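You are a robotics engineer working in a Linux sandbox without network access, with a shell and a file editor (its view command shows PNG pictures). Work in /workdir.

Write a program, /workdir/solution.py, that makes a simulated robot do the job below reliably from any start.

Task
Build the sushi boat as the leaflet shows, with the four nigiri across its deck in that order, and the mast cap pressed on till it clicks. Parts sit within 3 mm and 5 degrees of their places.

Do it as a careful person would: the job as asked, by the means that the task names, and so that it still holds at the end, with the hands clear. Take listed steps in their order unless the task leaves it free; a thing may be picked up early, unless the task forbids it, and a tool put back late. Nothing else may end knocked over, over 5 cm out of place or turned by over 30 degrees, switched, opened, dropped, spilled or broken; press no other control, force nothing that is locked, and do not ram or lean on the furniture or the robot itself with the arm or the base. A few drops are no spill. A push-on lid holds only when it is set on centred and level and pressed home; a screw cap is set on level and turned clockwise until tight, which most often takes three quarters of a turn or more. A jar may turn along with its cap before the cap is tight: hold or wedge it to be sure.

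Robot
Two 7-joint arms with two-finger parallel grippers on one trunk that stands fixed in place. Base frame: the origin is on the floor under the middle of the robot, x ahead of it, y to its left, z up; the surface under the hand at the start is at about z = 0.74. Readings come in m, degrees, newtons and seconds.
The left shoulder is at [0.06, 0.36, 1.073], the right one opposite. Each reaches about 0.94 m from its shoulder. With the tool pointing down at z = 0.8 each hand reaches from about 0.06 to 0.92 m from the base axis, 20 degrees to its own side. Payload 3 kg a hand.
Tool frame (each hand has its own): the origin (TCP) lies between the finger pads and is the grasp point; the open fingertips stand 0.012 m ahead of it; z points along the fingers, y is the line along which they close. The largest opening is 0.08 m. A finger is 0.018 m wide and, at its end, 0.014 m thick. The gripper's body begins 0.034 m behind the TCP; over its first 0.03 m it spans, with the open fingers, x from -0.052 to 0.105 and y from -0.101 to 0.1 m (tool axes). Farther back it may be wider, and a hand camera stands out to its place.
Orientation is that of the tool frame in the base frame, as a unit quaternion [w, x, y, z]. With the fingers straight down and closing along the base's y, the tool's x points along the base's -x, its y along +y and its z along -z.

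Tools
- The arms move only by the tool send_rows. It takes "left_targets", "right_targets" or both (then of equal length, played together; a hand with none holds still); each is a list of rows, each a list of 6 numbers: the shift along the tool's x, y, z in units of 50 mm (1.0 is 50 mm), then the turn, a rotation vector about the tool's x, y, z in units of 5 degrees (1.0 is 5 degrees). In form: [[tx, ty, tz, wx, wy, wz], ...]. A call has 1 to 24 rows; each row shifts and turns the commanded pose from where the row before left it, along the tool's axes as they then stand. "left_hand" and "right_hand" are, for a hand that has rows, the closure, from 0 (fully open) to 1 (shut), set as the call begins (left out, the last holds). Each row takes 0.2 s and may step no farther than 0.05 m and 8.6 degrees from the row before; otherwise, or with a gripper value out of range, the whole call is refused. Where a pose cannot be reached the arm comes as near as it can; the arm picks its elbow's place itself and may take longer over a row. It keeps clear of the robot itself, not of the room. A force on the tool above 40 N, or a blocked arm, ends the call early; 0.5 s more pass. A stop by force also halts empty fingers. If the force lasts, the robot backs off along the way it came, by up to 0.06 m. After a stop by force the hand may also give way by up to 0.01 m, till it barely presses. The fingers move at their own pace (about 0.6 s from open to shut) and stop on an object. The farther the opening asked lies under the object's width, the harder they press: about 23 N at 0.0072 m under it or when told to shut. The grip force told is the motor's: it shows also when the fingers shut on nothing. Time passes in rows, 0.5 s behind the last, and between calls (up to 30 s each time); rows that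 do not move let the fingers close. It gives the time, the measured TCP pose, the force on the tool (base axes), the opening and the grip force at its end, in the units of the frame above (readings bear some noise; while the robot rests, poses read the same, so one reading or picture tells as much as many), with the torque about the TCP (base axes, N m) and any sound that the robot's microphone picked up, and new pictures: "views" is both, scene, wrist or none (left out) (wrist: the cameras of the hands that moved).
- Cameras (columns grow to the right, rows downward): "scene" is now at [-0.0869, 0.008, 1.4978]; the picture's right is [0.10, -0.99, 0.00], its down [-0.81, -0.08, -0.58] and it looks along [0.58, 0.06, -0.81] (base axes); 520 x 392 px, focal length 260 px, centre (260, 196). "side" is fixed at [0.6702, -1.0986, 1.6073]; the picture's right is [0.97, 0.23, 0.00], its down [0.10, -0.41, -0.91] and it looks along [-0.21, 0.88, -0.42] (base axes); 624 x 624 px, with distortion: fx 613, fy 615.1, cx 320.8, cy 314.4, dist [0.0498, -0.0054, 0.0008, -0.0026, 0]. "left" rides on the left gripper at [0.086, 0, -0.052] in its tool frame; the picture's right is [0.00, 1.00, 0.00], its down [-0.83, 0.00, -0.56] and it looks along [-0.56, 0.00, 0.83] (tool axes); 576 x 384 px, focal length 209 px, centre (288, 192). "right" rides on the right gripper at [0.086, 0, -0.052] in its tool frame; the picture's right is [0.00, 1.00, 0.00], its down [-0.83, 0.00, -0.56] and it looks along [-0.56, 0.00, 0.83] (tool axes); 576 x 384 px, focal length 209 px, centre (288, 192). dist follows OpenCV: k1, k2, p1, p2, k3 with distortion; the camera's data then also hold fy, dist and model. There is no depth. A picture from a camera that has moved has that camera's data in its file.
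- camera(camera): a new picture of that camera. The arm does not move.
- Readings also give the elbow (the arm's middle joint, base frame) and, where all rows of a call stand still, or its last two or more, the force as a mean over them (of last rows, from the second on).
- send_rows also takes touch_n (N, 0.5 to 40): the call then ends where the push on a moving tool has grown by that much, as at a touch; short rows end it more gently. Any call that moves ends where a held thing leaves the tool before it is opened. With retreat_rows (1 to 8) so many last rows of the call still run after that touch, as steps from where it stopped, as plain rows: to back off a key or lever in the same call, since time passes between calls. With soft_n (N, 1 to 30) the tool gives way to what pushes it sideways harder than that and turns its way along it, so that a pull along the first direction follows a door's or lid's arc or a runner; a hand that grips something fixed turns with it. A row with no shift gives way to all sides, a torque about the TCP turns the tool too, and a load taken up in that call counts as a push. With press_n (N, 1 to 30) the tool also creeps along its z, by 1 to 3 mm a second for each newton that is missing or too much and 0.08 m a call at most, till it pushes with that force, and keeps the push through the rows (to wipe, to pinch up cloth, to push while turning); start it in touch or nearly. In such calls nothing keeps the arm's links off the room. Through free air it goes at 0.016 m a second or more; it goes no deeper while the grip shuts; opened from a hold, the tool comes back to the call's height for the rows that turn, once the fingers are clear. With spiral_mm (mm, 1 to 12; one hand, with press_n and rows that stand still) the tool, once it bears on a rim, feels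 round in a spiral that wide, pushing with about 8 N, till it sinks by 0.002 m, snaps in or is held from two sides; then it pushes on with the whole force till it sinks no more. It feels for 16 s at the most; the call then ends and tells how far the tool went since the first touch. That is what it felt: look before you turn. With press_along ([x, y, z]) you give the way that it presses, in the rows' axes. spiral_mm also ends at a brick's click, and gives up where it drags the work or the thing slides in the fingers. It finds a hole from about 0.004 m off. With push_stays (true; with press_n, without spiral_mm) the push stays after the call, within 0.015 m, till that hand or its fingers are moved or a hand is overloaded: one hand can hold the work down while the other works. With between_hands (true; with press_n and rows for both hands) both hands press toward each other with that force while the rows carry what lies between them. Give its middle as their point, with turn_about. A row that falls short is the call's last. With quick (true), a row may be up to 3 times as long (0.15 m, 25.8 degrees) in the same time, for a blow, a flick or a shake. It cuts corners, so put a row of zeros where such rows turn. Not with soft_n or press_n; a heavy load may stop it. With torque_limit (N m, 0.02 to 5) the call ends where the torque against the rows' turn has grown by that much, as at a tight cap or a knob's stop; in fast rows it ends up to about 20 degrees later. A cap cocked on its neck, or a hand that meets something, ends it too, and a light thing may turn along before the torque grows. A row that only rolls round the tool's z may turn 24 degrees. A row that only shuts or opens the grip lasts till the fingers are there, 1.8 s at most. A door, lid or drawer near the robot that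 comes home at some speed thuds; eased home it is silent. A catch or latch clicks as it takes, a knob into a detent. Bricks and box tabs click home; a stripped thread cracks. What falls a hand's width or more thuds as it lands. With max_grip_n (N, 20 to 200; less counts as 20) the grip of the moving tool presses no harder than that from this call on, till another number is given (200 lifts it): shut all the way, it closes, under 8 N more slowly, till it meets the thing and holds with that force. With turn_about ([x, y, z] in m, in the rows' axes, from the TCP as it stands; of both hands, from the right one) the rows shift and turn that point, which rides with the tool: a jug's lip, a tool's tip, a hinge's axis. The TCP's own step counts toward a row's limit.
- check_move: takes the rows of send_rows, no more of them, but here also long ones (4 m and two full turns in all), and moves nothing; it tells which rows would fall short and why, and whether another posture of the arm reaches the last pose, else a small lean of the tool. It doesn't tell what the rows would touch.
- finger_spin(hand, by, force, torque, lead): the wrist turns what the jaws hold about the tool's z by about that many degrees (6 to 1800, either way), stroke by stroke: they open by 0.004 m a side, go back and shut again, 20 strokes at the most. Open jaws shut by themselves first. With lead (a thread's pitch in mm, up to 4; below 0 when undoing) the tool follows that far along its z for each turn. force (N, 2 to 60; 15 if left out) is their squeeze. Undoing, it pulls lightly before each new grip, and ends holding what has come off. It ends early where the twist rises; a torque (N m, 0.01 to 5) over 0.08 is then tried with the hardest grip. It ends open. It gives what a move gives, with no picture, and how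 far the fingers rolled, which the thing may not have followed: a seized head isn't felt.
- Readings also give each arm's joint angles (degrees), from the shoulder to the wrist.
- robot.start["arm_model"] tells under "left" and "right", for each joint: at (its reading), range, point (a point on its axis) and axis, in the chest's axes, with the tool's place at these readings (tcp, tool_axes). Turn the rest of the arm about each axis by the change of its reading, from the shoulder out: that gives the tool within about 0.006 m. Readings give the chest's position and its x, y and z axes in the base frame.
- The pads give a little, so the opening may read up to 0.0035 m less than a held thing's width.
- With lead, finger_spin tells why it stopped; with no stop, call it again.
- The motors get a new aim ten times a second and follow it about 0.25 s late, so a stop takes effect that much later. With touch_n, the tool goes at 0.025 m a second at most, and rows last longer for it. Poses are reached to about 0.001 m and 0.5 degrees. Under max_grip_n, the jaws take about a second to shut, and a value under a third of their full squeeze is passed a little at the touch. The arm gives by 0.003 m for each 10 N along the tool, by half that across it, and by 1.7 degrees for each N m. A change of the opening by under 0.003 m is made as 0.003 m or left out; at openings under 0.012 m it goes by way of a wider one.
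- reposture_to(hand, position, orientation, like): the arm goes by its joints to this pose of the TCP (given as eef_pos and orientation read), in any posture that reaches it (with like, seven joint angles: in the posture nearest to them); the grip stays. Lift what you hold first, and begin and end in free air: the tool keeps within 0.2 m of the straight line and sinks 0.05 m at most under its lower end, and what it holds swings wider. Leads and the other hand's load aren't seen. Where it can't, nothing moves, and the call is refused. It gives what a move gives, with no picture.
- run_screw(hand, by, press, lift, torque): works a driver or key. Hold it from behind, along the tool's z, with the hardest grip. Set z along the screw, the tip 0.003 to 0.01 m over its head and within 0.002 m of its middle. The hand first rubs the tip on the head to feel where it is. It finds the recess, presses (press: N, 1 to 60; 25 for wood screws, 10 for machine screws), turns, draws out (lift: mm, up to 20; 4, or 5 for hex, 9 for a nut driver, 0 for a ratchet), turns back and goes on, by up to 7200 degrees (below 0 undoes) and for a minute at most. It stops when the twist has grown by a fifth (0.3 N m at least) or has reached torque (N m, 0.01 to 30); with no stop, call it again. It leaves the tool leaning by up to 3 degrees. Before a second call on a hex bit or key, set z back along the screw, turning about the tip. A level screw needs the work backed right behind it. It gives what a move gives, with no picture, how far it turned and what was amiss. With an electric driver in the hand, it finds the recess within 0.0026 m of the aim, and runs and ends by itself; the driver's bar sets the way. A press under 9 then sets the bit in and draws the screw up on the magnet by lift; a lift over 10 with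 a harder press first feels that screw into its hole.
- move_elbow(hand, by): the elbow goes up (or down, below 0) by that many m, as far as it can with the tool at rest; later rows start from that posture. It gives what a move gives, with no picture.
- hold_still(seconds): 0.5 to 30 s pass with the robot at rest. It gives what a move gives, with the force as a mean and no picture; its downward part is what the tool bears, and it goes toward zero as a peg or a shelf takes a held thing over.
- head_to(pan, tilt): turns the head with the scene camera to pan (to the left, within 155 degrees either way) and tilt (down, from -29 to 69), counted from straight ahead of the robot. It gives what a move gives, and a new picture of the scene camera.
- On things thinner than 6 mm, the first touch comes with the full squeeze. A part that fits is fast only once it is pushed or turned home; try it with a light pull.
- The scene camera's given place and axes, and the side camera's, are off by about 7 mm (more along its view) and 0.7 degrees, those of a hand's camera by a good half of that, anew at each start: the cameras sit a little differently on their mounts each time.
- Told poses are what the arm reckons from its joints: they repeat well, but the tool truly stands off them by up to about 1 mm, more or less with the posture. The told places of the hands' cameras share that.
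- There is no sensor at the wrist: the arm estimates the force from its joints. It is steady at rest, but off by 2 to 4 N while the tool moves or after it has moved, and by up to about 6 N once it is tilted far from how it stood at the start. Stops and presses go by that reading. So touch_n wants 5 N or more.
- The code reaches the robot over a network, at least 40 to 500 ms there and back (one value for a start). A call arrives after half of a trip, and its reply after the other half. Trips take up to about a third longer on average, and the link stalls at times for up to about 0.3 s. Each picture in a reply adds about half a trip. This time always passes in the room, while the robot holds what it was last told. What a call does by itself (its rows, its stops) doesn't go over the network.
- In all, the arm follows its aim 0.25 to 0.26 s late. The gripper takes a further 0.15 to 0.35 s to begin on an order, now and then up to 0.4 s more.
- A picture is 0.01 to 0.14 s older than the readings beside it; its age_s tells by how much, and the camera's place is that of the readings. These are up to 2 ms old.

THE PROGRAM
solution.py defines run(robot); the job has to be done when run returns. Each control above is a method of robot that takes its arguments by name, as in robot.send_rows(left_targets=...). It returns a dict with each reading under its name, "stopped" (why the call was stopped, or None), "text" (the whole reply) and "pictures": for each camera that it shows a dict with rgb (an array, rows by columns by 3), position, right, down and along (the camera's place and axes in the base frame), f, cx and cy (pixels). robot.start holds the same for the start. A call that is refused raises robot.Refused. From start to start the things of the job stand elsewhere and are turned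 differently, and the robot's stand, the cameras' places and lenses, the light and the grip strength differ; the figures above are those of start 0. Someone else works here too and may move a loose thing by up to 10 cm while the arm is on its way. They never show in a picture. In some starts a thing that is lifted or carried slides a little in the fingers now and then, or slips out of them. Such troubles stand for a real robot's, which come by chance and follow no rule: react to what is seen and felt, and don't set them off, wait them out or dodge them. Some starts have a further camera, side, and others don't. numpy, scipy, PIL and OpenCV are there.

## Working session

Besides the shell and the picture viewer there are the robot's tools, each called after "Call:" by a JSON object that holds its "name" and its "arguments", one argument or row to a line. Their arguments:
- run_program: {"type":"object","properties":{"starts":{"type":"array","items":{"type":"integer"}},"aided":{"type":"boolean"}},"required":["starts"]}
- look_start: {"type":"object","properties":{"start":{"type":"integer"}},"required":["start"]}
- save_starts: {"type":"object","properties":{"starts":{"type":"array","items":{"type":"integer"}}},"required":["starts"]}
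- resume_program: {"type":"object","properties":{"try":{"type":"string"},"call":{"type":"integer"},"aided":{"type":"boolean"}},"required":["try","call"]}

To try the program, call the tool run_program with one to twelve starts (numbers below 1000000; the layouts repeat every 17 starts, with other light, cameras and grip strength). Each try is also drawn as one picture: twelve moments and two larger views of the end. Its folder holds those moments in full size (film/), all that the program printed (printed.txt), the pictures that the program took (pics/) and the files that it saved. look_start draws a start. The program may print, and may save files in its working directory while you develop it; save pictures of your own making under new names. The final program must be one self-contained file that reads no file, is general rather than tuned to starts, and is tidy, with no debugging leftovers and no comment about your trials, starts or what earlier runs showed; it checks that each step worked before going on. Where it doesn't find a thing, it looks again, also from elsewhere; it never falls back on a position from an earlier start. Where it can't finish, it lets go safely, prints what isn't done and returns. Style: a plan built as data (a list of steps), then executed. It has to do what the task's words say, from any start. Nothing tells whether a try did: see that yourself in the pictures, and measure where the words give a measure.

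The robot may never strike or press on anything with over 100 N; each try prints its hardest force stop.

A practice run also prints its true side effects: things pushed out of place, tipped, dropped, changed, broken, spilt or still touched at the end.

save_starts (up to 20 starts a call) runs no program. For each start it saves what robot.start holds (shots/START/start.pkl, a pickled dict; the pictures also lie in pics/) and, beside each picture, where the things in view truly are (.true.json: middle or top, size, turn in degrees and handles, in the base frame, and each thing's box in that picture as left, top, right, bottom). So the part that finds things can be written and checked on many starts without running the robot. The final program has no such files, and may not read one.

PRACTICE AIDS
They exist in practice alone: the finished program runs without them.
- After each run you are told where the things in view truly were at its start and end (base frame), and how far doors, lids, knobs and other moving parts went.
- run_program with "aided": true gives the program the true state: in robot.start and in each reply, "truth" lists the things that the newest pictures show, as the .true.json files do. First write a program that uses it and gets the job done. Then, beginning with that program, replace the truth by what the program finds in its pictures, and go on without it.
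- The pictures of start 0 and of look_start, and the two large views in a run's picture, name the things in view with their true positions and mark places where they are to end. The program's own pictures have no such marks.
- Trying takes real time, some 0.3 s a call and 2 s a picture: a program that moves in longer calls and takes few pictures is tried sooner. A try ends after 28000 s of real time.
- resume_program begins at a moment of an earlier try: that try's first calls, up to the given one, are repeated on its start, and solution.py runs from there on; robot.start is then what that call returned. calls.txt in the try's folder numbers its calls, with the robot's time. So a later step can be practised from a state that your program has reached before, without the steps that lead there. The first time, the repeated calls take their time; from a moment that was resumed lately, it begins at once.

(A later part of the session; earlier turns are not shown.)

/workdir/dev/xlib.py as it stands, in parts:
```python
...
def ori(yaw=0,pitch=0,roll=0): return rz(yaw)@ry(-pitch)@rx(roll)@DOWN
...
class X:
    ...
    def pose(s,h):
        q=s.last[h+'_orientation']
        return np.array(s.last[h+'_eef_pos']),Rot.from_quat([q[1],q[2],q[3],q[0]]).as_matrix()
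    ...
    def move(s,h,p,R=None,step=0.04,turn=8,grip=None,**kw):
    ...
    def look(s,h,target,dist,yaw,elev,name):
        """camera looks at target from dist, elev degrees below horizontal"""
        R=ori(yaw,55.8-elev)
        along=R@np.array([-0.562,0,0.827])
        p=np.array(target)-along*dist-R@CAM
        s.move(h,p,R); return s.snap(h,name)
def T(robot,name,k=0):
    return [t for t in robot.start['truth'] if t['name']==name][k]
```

View /workdir/v/leaves.png

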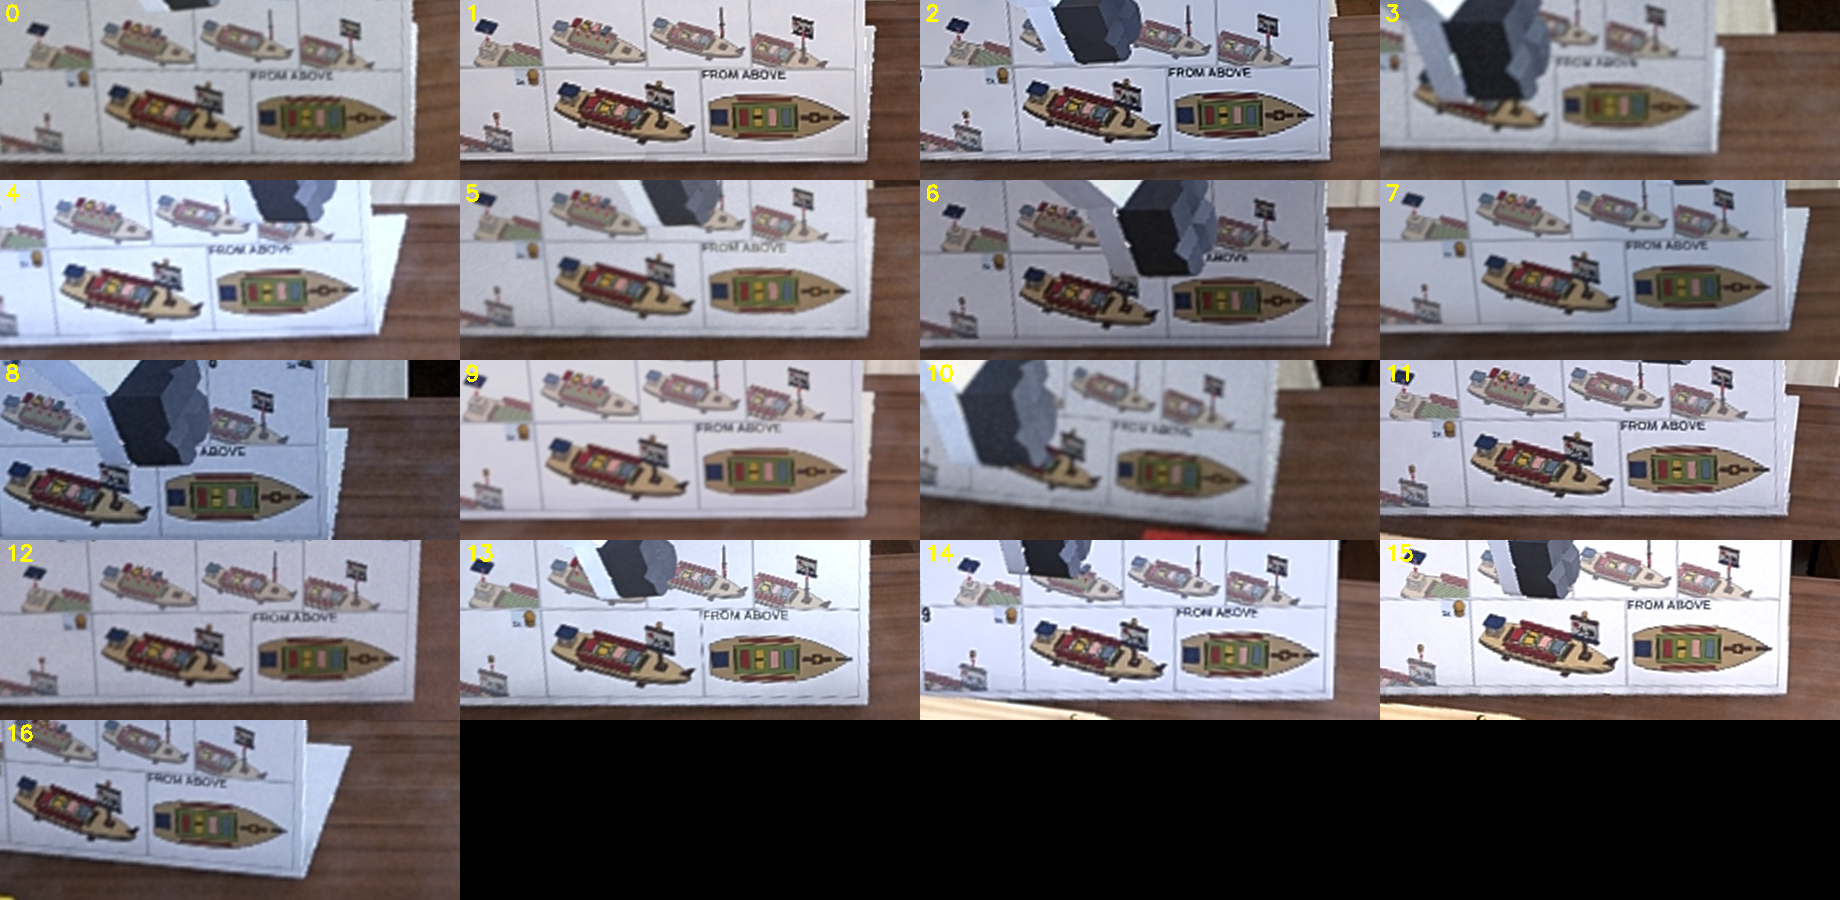

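```bash
cd /workdir && cat > dev/e2.py <<'EOF'
def run(robot):
    x=X(robot)
    print(robot.start['truth'][0])
    def up(h,z=1.0):
        p,R=x.pose(h); x.move(h,[p[0],p[1],max(z,p[2])],R)
    def C(n,k=0): return np.array(T(robot,n,k)['centre'])
    # left arm
    for n,views in (('boat cabin',[(0,56,0.14),(-22,35,0.15),(-112,35,0.15),(68,35,0.15),(0,88,0.12)]),
                    ('cabin roof',[(10,56,0.13),(10,30,0.15),(0,88,0.12)]),
                    ('prawn nigiri',[(-38,50,0.14),(52,40,0.14),(0,88,0.12)]),
                    ('omelette nigiri',[(9,45,0.13),(-81,40,0.14),(0,88,0.12)]),
                    ('tuna nigiri',[(6,50,0.13),(-84,40,0.14),(0,88,0.12)])):
        for yaw,el,d in views:
            x.look('left',C(n),d,yaw,el,f'{n}_{yaw}_{el}')
        up('left',0.9)
    x.look('left',[0.497,0.2,0.79],0.13,0,56,'stern56')
    x.look('left',[0.497,0.2,0.79],0.13,0,88,'stern88')
    x.look('left',[0.497,0.2,0.79],0.15,-90,35,'stern35')
    up('left'); x.move('left',[0.45,0.45,1.05],ori(0))
    x.look('right',[0.5,0.017,0.78],0.26,0,88,'hull88')
    x.look('right',[0.5,0.017,0.78],0.26,0,40,'hull40')
    x.look('right',[0.5,0.1,0.79],0.14,0,80,'mid88')
    x.look('right',[0.5,-0.03,0.79],0.14,0,80,'mid88b')
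    x.look('right',[0.5,-0.1,0.79],0.14,0,88,'bow88')
    x.look('right',[0.5,-0.1,0.79],0.15,0,45,'bow45')
    up('right')
    x.look('right',C('bamboo deck'),0.17,0,88,'deck88')
    x.look('right',C('bamboo deck'),0.17,0,45,'deck45')
    x.look('right',C('bamboo deck')+[0,0.1,0],0.15,0,45,'deckend45')
    x.look('right',C('bamboo deck')+[0,-0.1,0],0.15,90,45,'deckend45b')
    up('right')
    x.look('right',C('boat railing',0),0.16,25,50,'rail50')
    x.look('right',C('boat railing',0),0.15,25,88,'rail88')
    up('right',1.05)
    x.move('right',[0.45,-0.3,1.05],ori(0))
    x.look('right',[0.475,-0.335,0.92],0.13,0,56,'masttop')
    x.look('right',[0.475,-0.335,0.84],0.22,0,30,'mast')
    up('right',1.05)
    x.look('right',[0.52,-0.31,0.85],0.2,0,88,'stand88')
    x.look('right',[0.56,-0.297,0.85],0.17,0,70,'sail70')
    up('right',1.05)
    x.look('right',[0.56,-0.297,0.82],0.23,90,50,'sailside')
    up('right',1.05)
    x.move('right',[0.58,-0.2,1.05],ori(0))
    x.look('right',C('mast cap'),0.2,0,70,'cap')
    up('right',1.05)
EOF
cat dev/xlib.py dev/e2.py > solution.py
cat > dev/sheet.py <<'EOF'
import sys,pickle,cv2,numpy as np
def sheet(run,names,out,crop=None,scale=2.0,cols=2,gamma=0.8):
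    L=pickle.load(open(f'{run}/snaps.pkl','rb'))
    ims=[]
    for i,(n,h,r) in enumerate(L):
        if i in names:
            im=r['pictures'][h]['rgb'][::-1,::-1,::-1]
            if crop: im=im[crop[1]:crop[3],crop[0]:crop[2]]
            im=cv2.resize(np.ascontiguousarray(im),None,fx=scale,fy=scale,interpolation=cv2.INTER_CUBIC)
            im=(255*(im/255.)**gamma).astype('u1')
            cv2.putText(im,f'{i} {n}',(5,20),0,0.7,(0,255,255),2); ims.append(im)
    while len(ims)%cols: ims.append(ims[0]*0)
    cv2.imwrite(out,np.vstack([np.hstack(ims[i:i+cols]) for i in range(0,len(ims),cols)]))
EOF
```

```text
(no output)
```

Call:
{"name": "run_program", "arguments": {
  "starts": [0],
  "aided": true
}}

```text
start 0: the program ran to its end; ended at 149 s after 92 calls; force stops 0; side effects: none; picture: runs/004_start0/film.png
truly, at the start (base frame, m): boat hull middle [0.5, 0.017, 0.782], turned -89.0 degrees; bamboo deck middle [0.332, -0.029, 0.754], turned 92.0 degrees; boat cabin middle [0.508, 0.307, 0.763], turned -22.0 degrees; cabin roof middle [0.614, 0.463, 0.756], turned -170.0 degrees; boat railing middle [0.362, -0.233, 0.752], turned 115.0 degrees; boat railing middle [0.353, -0.342, 0.752], turned -180.0 degrees; boat mast middle [0.475, -0.335, 0.834], turned -90.0 degrees; boat sail middle [0.56, -0.297, 0.809], turned -90.0 degrees; tuna nigiri middle [0.271, 0.404, 0.753], turned -174.0 degrees; omelette nigiri middle [0.36, 0.448, 0.759], turned -171.0 degrees; prawn nigiri middle [0.584, 0.318, 0.753], turned -128.0 degrees; mackerel nigiri middle [0.528, 0.384, 0.753], turned -113.0 degrees; mast cap middle [0.613, -0.232, 0.749], turned 76.0 degrees; sushi slate middle [0.354, 0.309, 0.746], turned -90.0 degrees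; sushi boat leaflet middle [0.786, 0.045, 0.873], turned -100.0 degrees
truly, at the end (base frame, m): boat hull middle [0.5, 0.017, 0.782], turned -89.0 degrees; bamboo deck middle [0.332, -0.029, 0.754], turned 92.0 degrees; boat cabin middle [0.45, 0.357, 0.763], turned -20.0 degrees; cabin roof middle [0.614, 0.463, 0.756], turned -170.0 degrees; boat railing middle [0.362, -0.233, 0.752], turned 115.0 degrees; boat railing middle [0.353, -0.342, 0.752], turned -180.0 degrees; boat mast middle [0.475, -0.335, 0.834], turned -90.0 degrees; boat sail middle [0.56, -0.297, 0.809], turned -90.0 degrees; tuna nigiri middle [0.271, 0.404, 0.753], turned -174.0 degrees; omelette nigiri middle [0.36, 0.448, 0.759], turned -171.0 degrees; prawn nigiri middle [0.584, 0.318, 0.753], turned -128.0 degrees; mackerel nigiri middle [0.528, 0.384, 0.753], turned -113.0 degrees; mast cap middle [0.613, -0.232, 0.749], turned 76.0 degrees; sushi slate middle [0.354, 0.309, 0.746], turned -90.0 degrees; sushi boat leaflet middle [0.786, 0.045, 0.873], turned -100.0 degrees
 gap 0.0799 0.1 stop None t 111.2 [-96.7, 49.1, 127.8, 161.8, -37.3, 51.8, -26.1]
move right [ 0.3511 -0.2381  0.8315] err [ 0.9 -1.   0.2] 0.26 F [0.4, -1.0, -0.3] gap 0.0799 0.1 stop None t 114.8 [-103.1, 5.7, 114.1, 172.1, -37.3, 5.8, 22.6]
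move right [ 0.3981 -0.2162  0.8121] err [-0.   0.4  0.5] 0.22 F [0.8, -0.4, 1.4] gap 0.0799 0.1 stop None t 117.6 [-101.0, -28.9, 127.4, 137.8, 24.9, 61.0, -20.9]
move right [ 0.3981 -0.2158  1.05  ] err [ 0.2 -0.1  0. ] 0.36 F [0.1, -1.0, -0.8] gap 0.0799 0.1 stop None t 120.4 [-90.7, 20.6, 118.7, 129.8, -12.9, 93.1, 13.1]
move right [ 0.45 -0.3   1.05] err [-0.2  0.   0.5] 0.47 F [0.6, 0.2, 0.3] gap 0.0799 0.0 stop None t 122.5 [-115.1, 41.3, 128.7, 145.9, -34.0, 67.1, 36.0]
move right [ 0.4881 -0.335   0.9755] err [-0.1  0.1 -0.3] 0.12 F [0.9, -0.7, 1.9] gap 0.0799 0.2 stop None t 124.1 [-109.1, 30.6, 112.3, 145.8, -36.1, 53.0, 30.1]
move right [ 0.3846 -0.335   0.9406] err [24.9  0.3  8.1] 6.23 F [0.1, -2.0, 1.4] gap 0.0799 0.1 stop None t 126.4 [-135.4, 41.0, 125.4, 170.0, -67.0, 32.6, 49.8]
move right [ 0.4095 -0.3347  1.05  ] err [-1.1  0.   0. ] 0.17 F [0.7, -1.9, 1.1] gap 0.0799 0.0 stop None t 128.7 [-134.2, 58.9, 137.6, 164.6, -51.3, 55.3, 41.5]
move right [ 0.5581 -0.31    0.96  ] err [1.  0.7 0.2] 0.39 F [0.1, 0.0, 0.3] gap 0.0799 0.1 stop None t 131.1 [-49.6, 35.6, 63.0, 107.0, -22.1, 89.8, 24.1]
move right [ 0.5725 -0.297   0.9382] err [-0.7  0.5  0.1] 0.23 F [-0.8, -1.7, 0.8] gap 0.0799 0.0 stop None t 133.5 [-57.1, 29.1, 68.0, 120.5, -26.7, 65.8, 26.4]
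move right [ 0.5718 -0.2965  1.05  ] err [ 0.1 -0.4  0.4] 0.11 F [-0.5, -0.1, 1.0] gap 0.0799 0.1 stop None t 135.7 [-68.5, 19.6, 81.3, 113.9, -16.4, 78.0, 20.2]
move right [ 0.56   -0.354   0.9531] err [ 0.1  0.5 -0.8] 0.49 F [0.6, -1.4, 1.6] gap 0.0799 0.1 stop None t 139.0 [-86.9, 45.0, 89.4, 132.5, -48.1, 57.6, -57.6]
move right [ 0.5601 -0.3535  1.05  ] err [-0.1  0.4  0.8] 0.24 F [-0.5, -1.5, 0.6] gap 0.0799 0.0 stop None t 141.2 [-93.5, 45.1, 103.6, 127.1, -40.7, 69.6, -59.5]
move right [ 0.58 -0.2   1.05] err [ 0.7 -0.6  0.1] 0.28 F [0.6, -0.4, 0.0] gap 0.0799 0.1 stop None t 144.5 [-67.0, 9.5, 86.4, 120.6, -11.1, 59.4, 25.3]
move right [ 0.6152 -0.232   0.8654] err [-0.3 -0.4 -1. ] 0.17 F [0.9, -2.6, 0.4] gap 0.0799 0.1 stop None t 146.5 [-34.6, 40.2, 51.5, 110.0, -31.3, 61.9, 32.7]
move right [ 0.6149 -0.2324  1.05  ] err [ 0.2 -0.7  0.9] 0.11 F [0.0, -0.3, -0.1] gap 0.0799 0.0 stop None t 149.1 [-43.9, 26.0, 64.9, 101.8, -18.5, 81.2, 26.5]
```

```bash
cd /workdir; cat runs/004_start0/printed.txt | cut -c1-200 | head -42; python3 -c "
import sys; sys.path.insert(0,'dev')
from sheet import *
r='runs/004_start0'
L=pickle.load(open(r+'/snaps.pkl','rb'))
print([(i,l[0]) for i,l in enumerate(L)])
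sheet(r,range(0,8),'v/a.png',crop=(168,92,408,292),scale=2,cols=4)
sheet(r,range(8,17),'v/b.png',crop=(208,132,368,252),scale=3.5,cols=3)
"
```

```text
{'name': 'boat hull', 'centre': [0.5, 0.017, 0.782], 'size': [0.452, 0.152, 0.085], 'yaw': -89.0, 'tilt': 0, 'foot_top_z': [0.74, 0.825]}
move left [0.5155 0.307  0.8268] err [ 0.1 -0.3  0.5] 0.2 F [1.2, 1.0, -0.2] gap 0.0799 0.0 stop None t 1.8 [1.2, 13.5, 4.9, 145.1, -3.2, 21.6, 8.9]
move left [0.4858 0.316  0.831 ] err [-0.3  0.   0.5] 0.41 F [0.1, 0.7, -0.9] gap 0.0799 0.0 stop None t 4.1 [-29.8, 13.5, 32.3, 161.1, -0.2, -12.0, -21.5]
move left [0.517  0.3292 0.831 ] err [ 0.3  0.4 -1.2] 0.3 F [2.2, 1.0, 1.4] gap 0.0799 0.0 stop None t 8.0 [-75.1, 45.9, 67.3, 137.4, -37.7, 41.5, -90.4]
move left [0.499  0.2848 0.831 ] err [-0.3 -0.6  0.7] 0.46 F [-0.2, 1.1, -1.1] gap 0.0799 0.1 stop None t 14.1 [95.7, 46.1, -68.1, 145.3, 50.8, 28.4, 54.1]
move left [0.5489 0.307  0.7931] err [ 0.6 -0.2 -0.8] 0.46 F [1.8, 2.0, 0.8] gap 0.0799 0.2 stop None t 17.8 [45.8, 45.1, -43.3, 110.5, 32.0, 73.2, -17.4]
move left [0.5495 0.3068 0.9   ] err [0.1 0.4 1.1] 0.25 F [2.9, 2.2, -1.3] gap 0.0799 0.0 stop None t 19.9 [51.3, 33.2, -50.9, 111.4, 24.1, 82.1, -13.3]
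move left [0.6269 0.4653 0.8115] err [-0.3  0.5 -0.3] 0.5 F [0.7, -1.8, -1.1] gap 0.0799 0.1 stop None t 21.9 [34.9, 41.1, -45.3, 117.6, 45.3, 41.2, -29.9]
move left [0.5846 0.4578 0.8216] err [-0.1  0.4 -0. ] 0.67 F [-0.9, -0.9, 0.6] gap 0.0799 0.0 stop None t 24.4 [26.5, 28.9, -26.7, 129.5, 104.9, 5.5, -88.1]
move left [0.6549 0.463  0.7861] err [ 0.5 -1.8 -0.6] 0.12 F [2.2, 2.6, 0.1] gap 0.0799 0.1 stop None t 27.6 [19.5, 59.8, -38.1, 79.9, 26.2, 83.6, -23.3]
move left [0.6554 0.4612 0.9   ] err [-0.4  0.6 -0.1] 0.23 F [3.1, 2.2, -2.1] gap 0.0799 0.1 stop None t 29.7 [22.5, 49.9, -43.1, 80.7, 22.3, 92.8, -23.5]
move left [0.5847 0.3175 0.8172] err [-1.4  0.3 -0.1] 0.51 F [1.1, 0.2, -0.1] gap 0.0799 0.1 stop None t 32.0 [36.4, 25.4, -28.6, 132.8, 38.3, 24.1, -62.8]
move left [0.5776 0.3099 0.8164] err [1.8 0.3 0.7] 0.48 F [0.4, 1.5, -0.2] gap 0.0799 0.0 stop None t 35.9 [70.9, 41.8, -54.9, 133.9, 50.3, 22.6, 30.2]
move left [0.6249 0.318  0.7831] err [-1.5 -0.2  0.3] 0.48 F [1.4, 2.3, -2.0] gap 0.0799 0.0 stop None t 39.2 [33.3, 53.5, -36.5, 91.0, 29.5, 80.3, -14.5]
move left [0.6234 0.3178 0.9   ] err [ 0.5 -0.5 -0.4] 0.34 F [1.5, 1.8, -1.6] gap 0.0799 0.0 stop None t 41.5 [36.6, 42.3, -41.4, 92.0, 24.2, 89.5, -12.4]
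move left [0.3623 0.4484 0.816 ] err [-0.3  1.4  0.4] 0.25 F [-1.4, -0.3, 0.2] gap 0.0799 0.1 stop None t 44.7 [21.8, 6.0, -20.4, 163.8, 91.6, 0.0, -81.2]
move left [0.3584 0.4582 0.8224] err [0.2 0.2 0.3] 0.26 F [0.1, -0.2, -0.5] gap 0.0799 0.0 stop None t 48.6 [10.2, -0.8, -28.9, 165.8, 41.7, 23.2, -139.6]
move left [0.4009 0.448  0.7891] err [-0.2 -1.1 -0.8] 0.26 F [0.5, 3.2, 0.2] gap 0.0799 0.0 stop None t 52.5 [25.3, 23.1, -34.2, 141.8, 9.5, 51.3, -18.3]
move left [0.4007 0.4469 0.9   ] err [0.4 1.4 0.3] 0.52 F [2.2, 1.3, -2.4] gap 0.0799 0.0 stop None t 54.6 [28.8, 2.4, -40.4, 142.5, -5.0, 66.9, -8.7]
move left [0.2782 0.4048 0.8095] err [23.7  8.  19.1] 7.81 F [0.3, 1.1, -1.2] gap 0.0799 0.0 stop None t 58.6 [109.7, 64.1, -86.4, 173.8, 88.5, 64.5, -57.7]
move left [0.2699 0.4143 0.8164] err [33.1 -1.2 11.2] 87.85 F [0.9, 0.8, -0.7] gap 0.0799 0.1 stop None t 60.4 [109.2, 66.5, -85.7, 173.6, 89.7, 67.2, -60.7]
move left [0.3119 0.404  0.7831] err [-0.8 -0.1 -0.1] 0.42 F [1.7, 1.8, -1.3] gap 0.0799 0.1 stop None t 62.7 [86.6, 68.7, -72.5, 152.8, 65.9, 79.7, -54.7]
move left [0.3111 0.4039 0.9   ] err [-0.1  0.8  0.2] 0.5 F [2.1, 2.6, -1.1] gap 0.0799 0.1 stop None t 64.8 [96.8, 68.2, -95.8, 155.3, 48.9, 90.8, -53.6]
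move left [0.5101 0.2    0.8455] err [-0.9 -1.4 -1.2] 0.41 F [0.6, 0.5, -1.1] gap 0.0799 0.1 stop None t 67.3 [102.8, 73.6, -82.7, 134.5, 82.7, 73.9, -29.6]
move left [0.5375 0.2    0.8301] err [1.  0.9 1.3] 0.33 F [0.8, 2.2, -0.3] gap 0.0799 0.1 stop None t 69.6 [75.9, 71.0, -74.7, 105.8, 62.0, 100.4, -24.1]
move left [0.497 0.224 0.858] err [-0.8 -0.4 -0.5] 0.26 F [1.1, -1.5, 0.1] gap 0.0799 0.0 stop None t 73.8 [95.3, 52.3, -82.2, 141.3, 86.6, 70.8, -135.0]
move left [0.4962 0.2236 1.    ] err [ 0.2  0.1 -0.3] 0.34 F [0.3, 0.7, -1.1] gap 0.0799 0.1 stop None t 76.1 [108.2, 50.9, -106.6, 139.1, 70.0, 81.7, -124.4]
move left [0.45 0.45 1.05] err [-0.2  0.5 -0.2] 0.2 F [-0.1, 0.3, 0.7] gap 0.0799 0.1 stop None t 79.4 [88.2, 67.4, -116.5, 141.8, 55.7, 87.5, -58.2]
move right [0.536 0.017 0.95 ] err [-0.7  0.5 -0.3] 0.26 F [0.6, -2.4, 1.1] gap 0.0799 0.0 stop None t 81.6 [25.1, 34.5, 10.0, 86.3, 11.9, 86.8, 31.0]
move right [0.3978 0.017  0.9205] err [0.4 0.4 0.7] 0.52 F [0.2, -2.0, 1.9] gap 0.0799 0.1 stop None t 84.3 [41.3, 3.9, 7.4, 141.6, -28.5, 26.6, 73.9]
move right [0.5328 0.1    0.8452] err [-0.6  0.2 -0.9] 0.65 F [-0.9, -2.1, 1.7] gap 0.0799 0.0 stop None t 87.1 [29.5, 47.7, 14.3, 80.6, 5.2, 71.9, 38.3]
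move right [ 0.5328 -0.03    0.8452] err [-0.1 -0.8 -0.5] 0.25 F [-0.5, -2.1, 0.2] gap 0.0799 0.0 stop None t 89.5 [20.2, 34.1, 12.4, 103.7, 6.2, 63.5, 28.2]
move right [ 0.5402 -0.1     0.8401] err [ 0.2  0.2 -0.2] 0.27 F [0.0, -3.0, -0.6] gap 0.0799 0.0 stop None t 91.6 [14.4, 35.2, 11.0, 102.8, 7.2, 71.9, 21.1]
move right [ 0.4882 -0.1     0.8611] err [-0.1  0.5  0.4] 0.34 F [-0.4, 0.1, 1.3] gap 0.0799 0.1 stop None t 94.3 [29.2, 11.8, 1.1, 142.8, -20.0, 16.8, 49.2]
move right [ 0.4881 -0.0995  1.    ] err [0.1 0.2 0. ] 0.27 F [0.2, -0.4, -0.3] gap 0.0799 0.1 stop None t 96.7 [27.9, -6.4, 4.5, 140.0, -8.6, 37.5, 39.0]
move right [ 0.3711 -0.029   0.834 ] err [-0.2  0.1 -0.1] 0.37 F [0.1, -0.5, -1.0] gap 0.0799 0.1 stop None t 98.9 [29.9, 21.6, 10.2, 127.7, 19.2, 58.2, 26.2]
move right [ 0.306  -0.029   0.8392] err [-0.1 -0.4  0.8] 0.38 F [0.7, -1.7, 0.3] gap 0.0799 0.0 stop None t 101.6 [52.6, 5.7, -2.1, 155.8, -35.7, 13.8, 85.1]
move right [0.3202 0.071  0.8251] err [-0.4  0.3 -1.5] 0.37 F [2.1, -0.5, 1.3] gap 0.0799 0.0 stop None t 103.8 [59.7, 18.5, -1.2, 138.3, -27.2, 19.9, 83.9]
move right [ 0.332  -0.1408  0.8251] err [ 1.3 -0.5  0.3] 0.41 F [1.0, -1.1, 0.9] gap 0.0799 0.0 stop None t 107.7 [-45.5, 13.1, 69.5, 166.8, -31.4, 4.7, -36.1]
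move right [ 0.3333 -0.1413  1.    ] err [ 0.4  0.7 -0.8] 0.53 F [0.1, -2.5, 1.3] gap 0.0799 0.1 stop None t 111.2 [-96.7, 49.1, 127.8, 161.8, -37.3, 51.8, -26.1]
move right [ 0.3511 -0.2381  0.8315] err [ 0.9 -1.   0.2] 0.26 F [0.4, -1.0, -0.3] gap 0.0799 0.1 stop None t 114.8 [-103.1, 5.7, 114.1, 172.1, -37.3, 5.8, 22.6]
move right [ 0.3981 -0.2162  0.8121] err [-0.   0.4  0.5] 0.22 F [0.8, -0.4, 1.4] gap 0.0799 0.1 stop None t 117.6 [-101.0, -28.9, 127.4, 137.8, 24.9, 61.0, -20.9]
[(0, 'boat cabin_0_56'), (1, 'boat cabin_-22_35'), (2, 'boat cabin_-112_35'), (3, 'boat cabin_68_35'), (4, 'boat cabin_0_88'), (5, 'cabin roof_10_56'), (6, 'cabin roof_10_30'), (7, 'cabin roof_0_88'), (8, 'prawn nigiri_-38_50'), (9, 'prawn nigiri_52_40'), (10, 'prawn nigiri_0_88'), (11, 'omelette nigiri_9_45'), (12, 'omelette nigiri_-81_40'), (13, 'omelette nigiri_0_88'), (14, 'tuna nigiri_6_50'), (15, 'tuna nigiri_-84_40'), (16, 'tuna nigiri_0_88'), (17, 'stern56'), (18, 'stern88'), (19, 'stern35'), (20, 'hull88'), (21, 'hull40'), (22, 'mid88'), (23, 'mid88b'), (24, 'bow88'), (25, 'bow45'), (26, 'deck88'), (27, 'deck45'), (28, 'deckend45'), (29, 'deckend45b'), (30, 'rail50'), (31, 'rail88'), (32, 'masttop'), (33, 'mast'), (34, 'stand88'), (35, 'sail70'), (36, 'sailside'), (37, 'cap')]
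```

View /workdir/v/a.png

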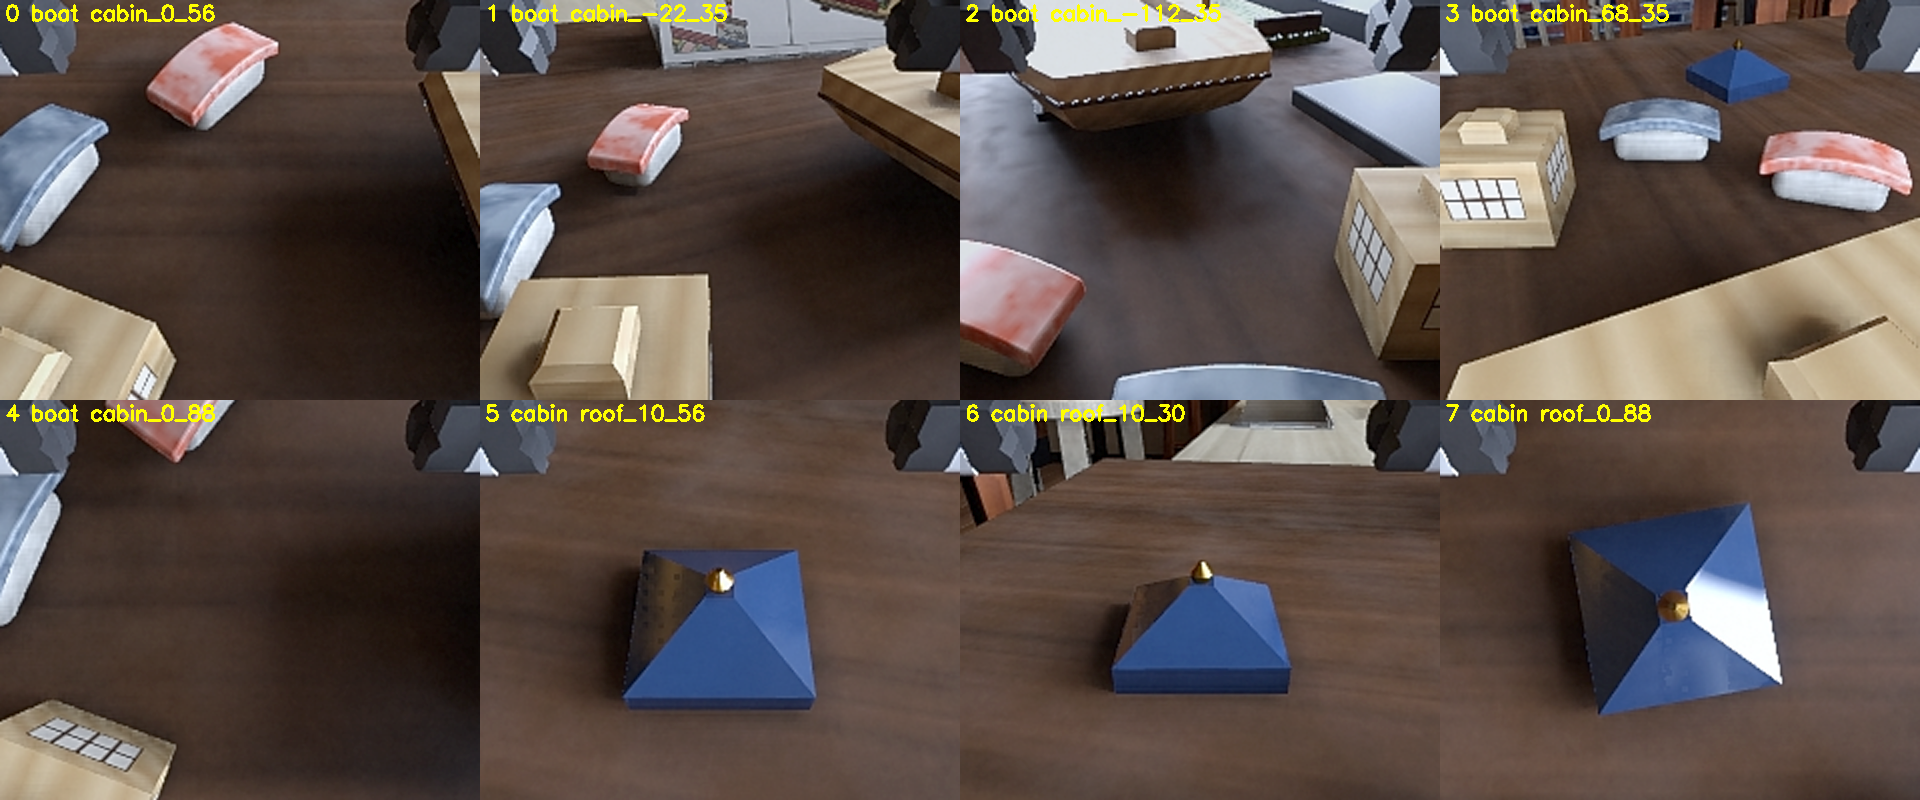

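View /workdir/v/b.png

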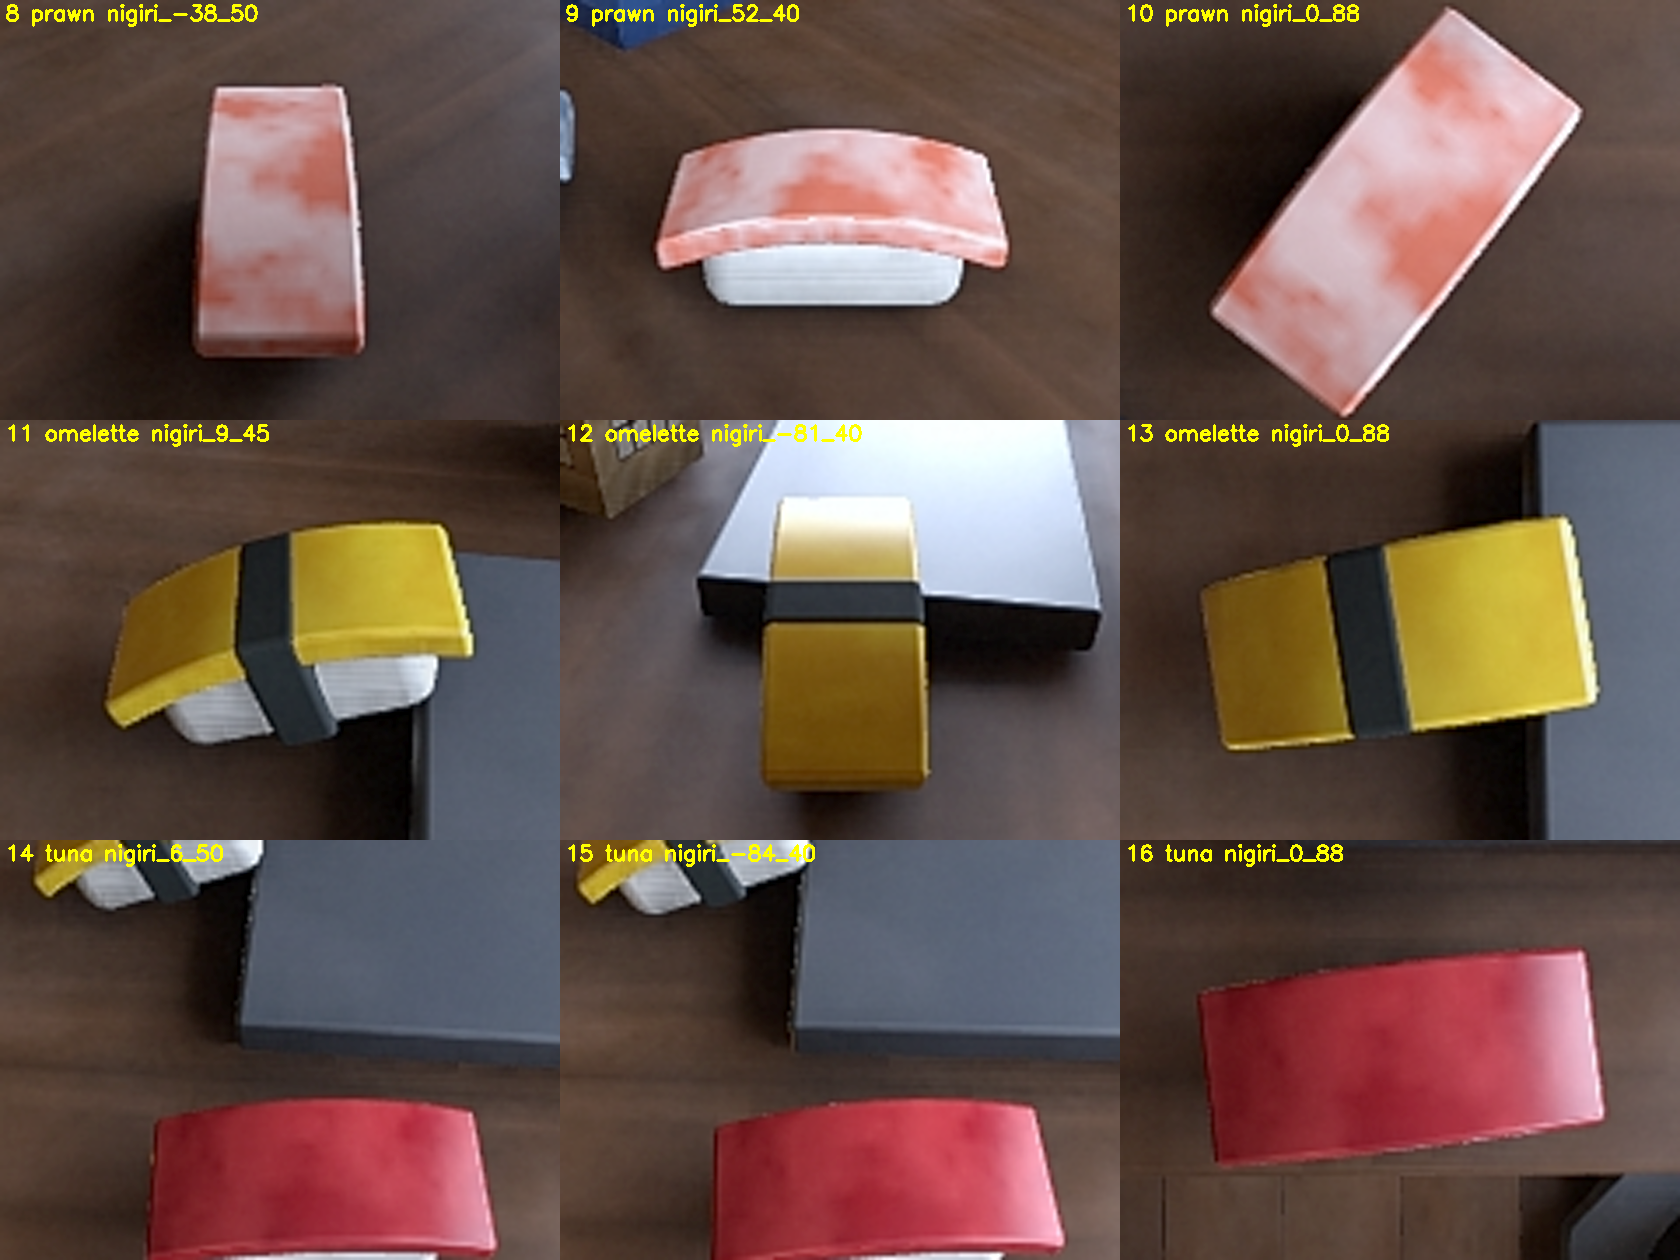

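```bash
cd /workdir; python3 -c "
import sys; sys.path.insert(0,'dev')
from sheet import *
r='runs/004_start0'
sheet(r,range(17,26),'v/a.png',crop=(78,62,498,342),scale=1.5,cols=3)
sheet(r,range(26,32),'v/b.png',crop=(108,82,468,302),scale=1.8,cols=3)
sheet(r,range(32,38),'v/c.png',crop=(188,82,388,302),scale=3,cols=3)
"
```

```text
(no output)
```

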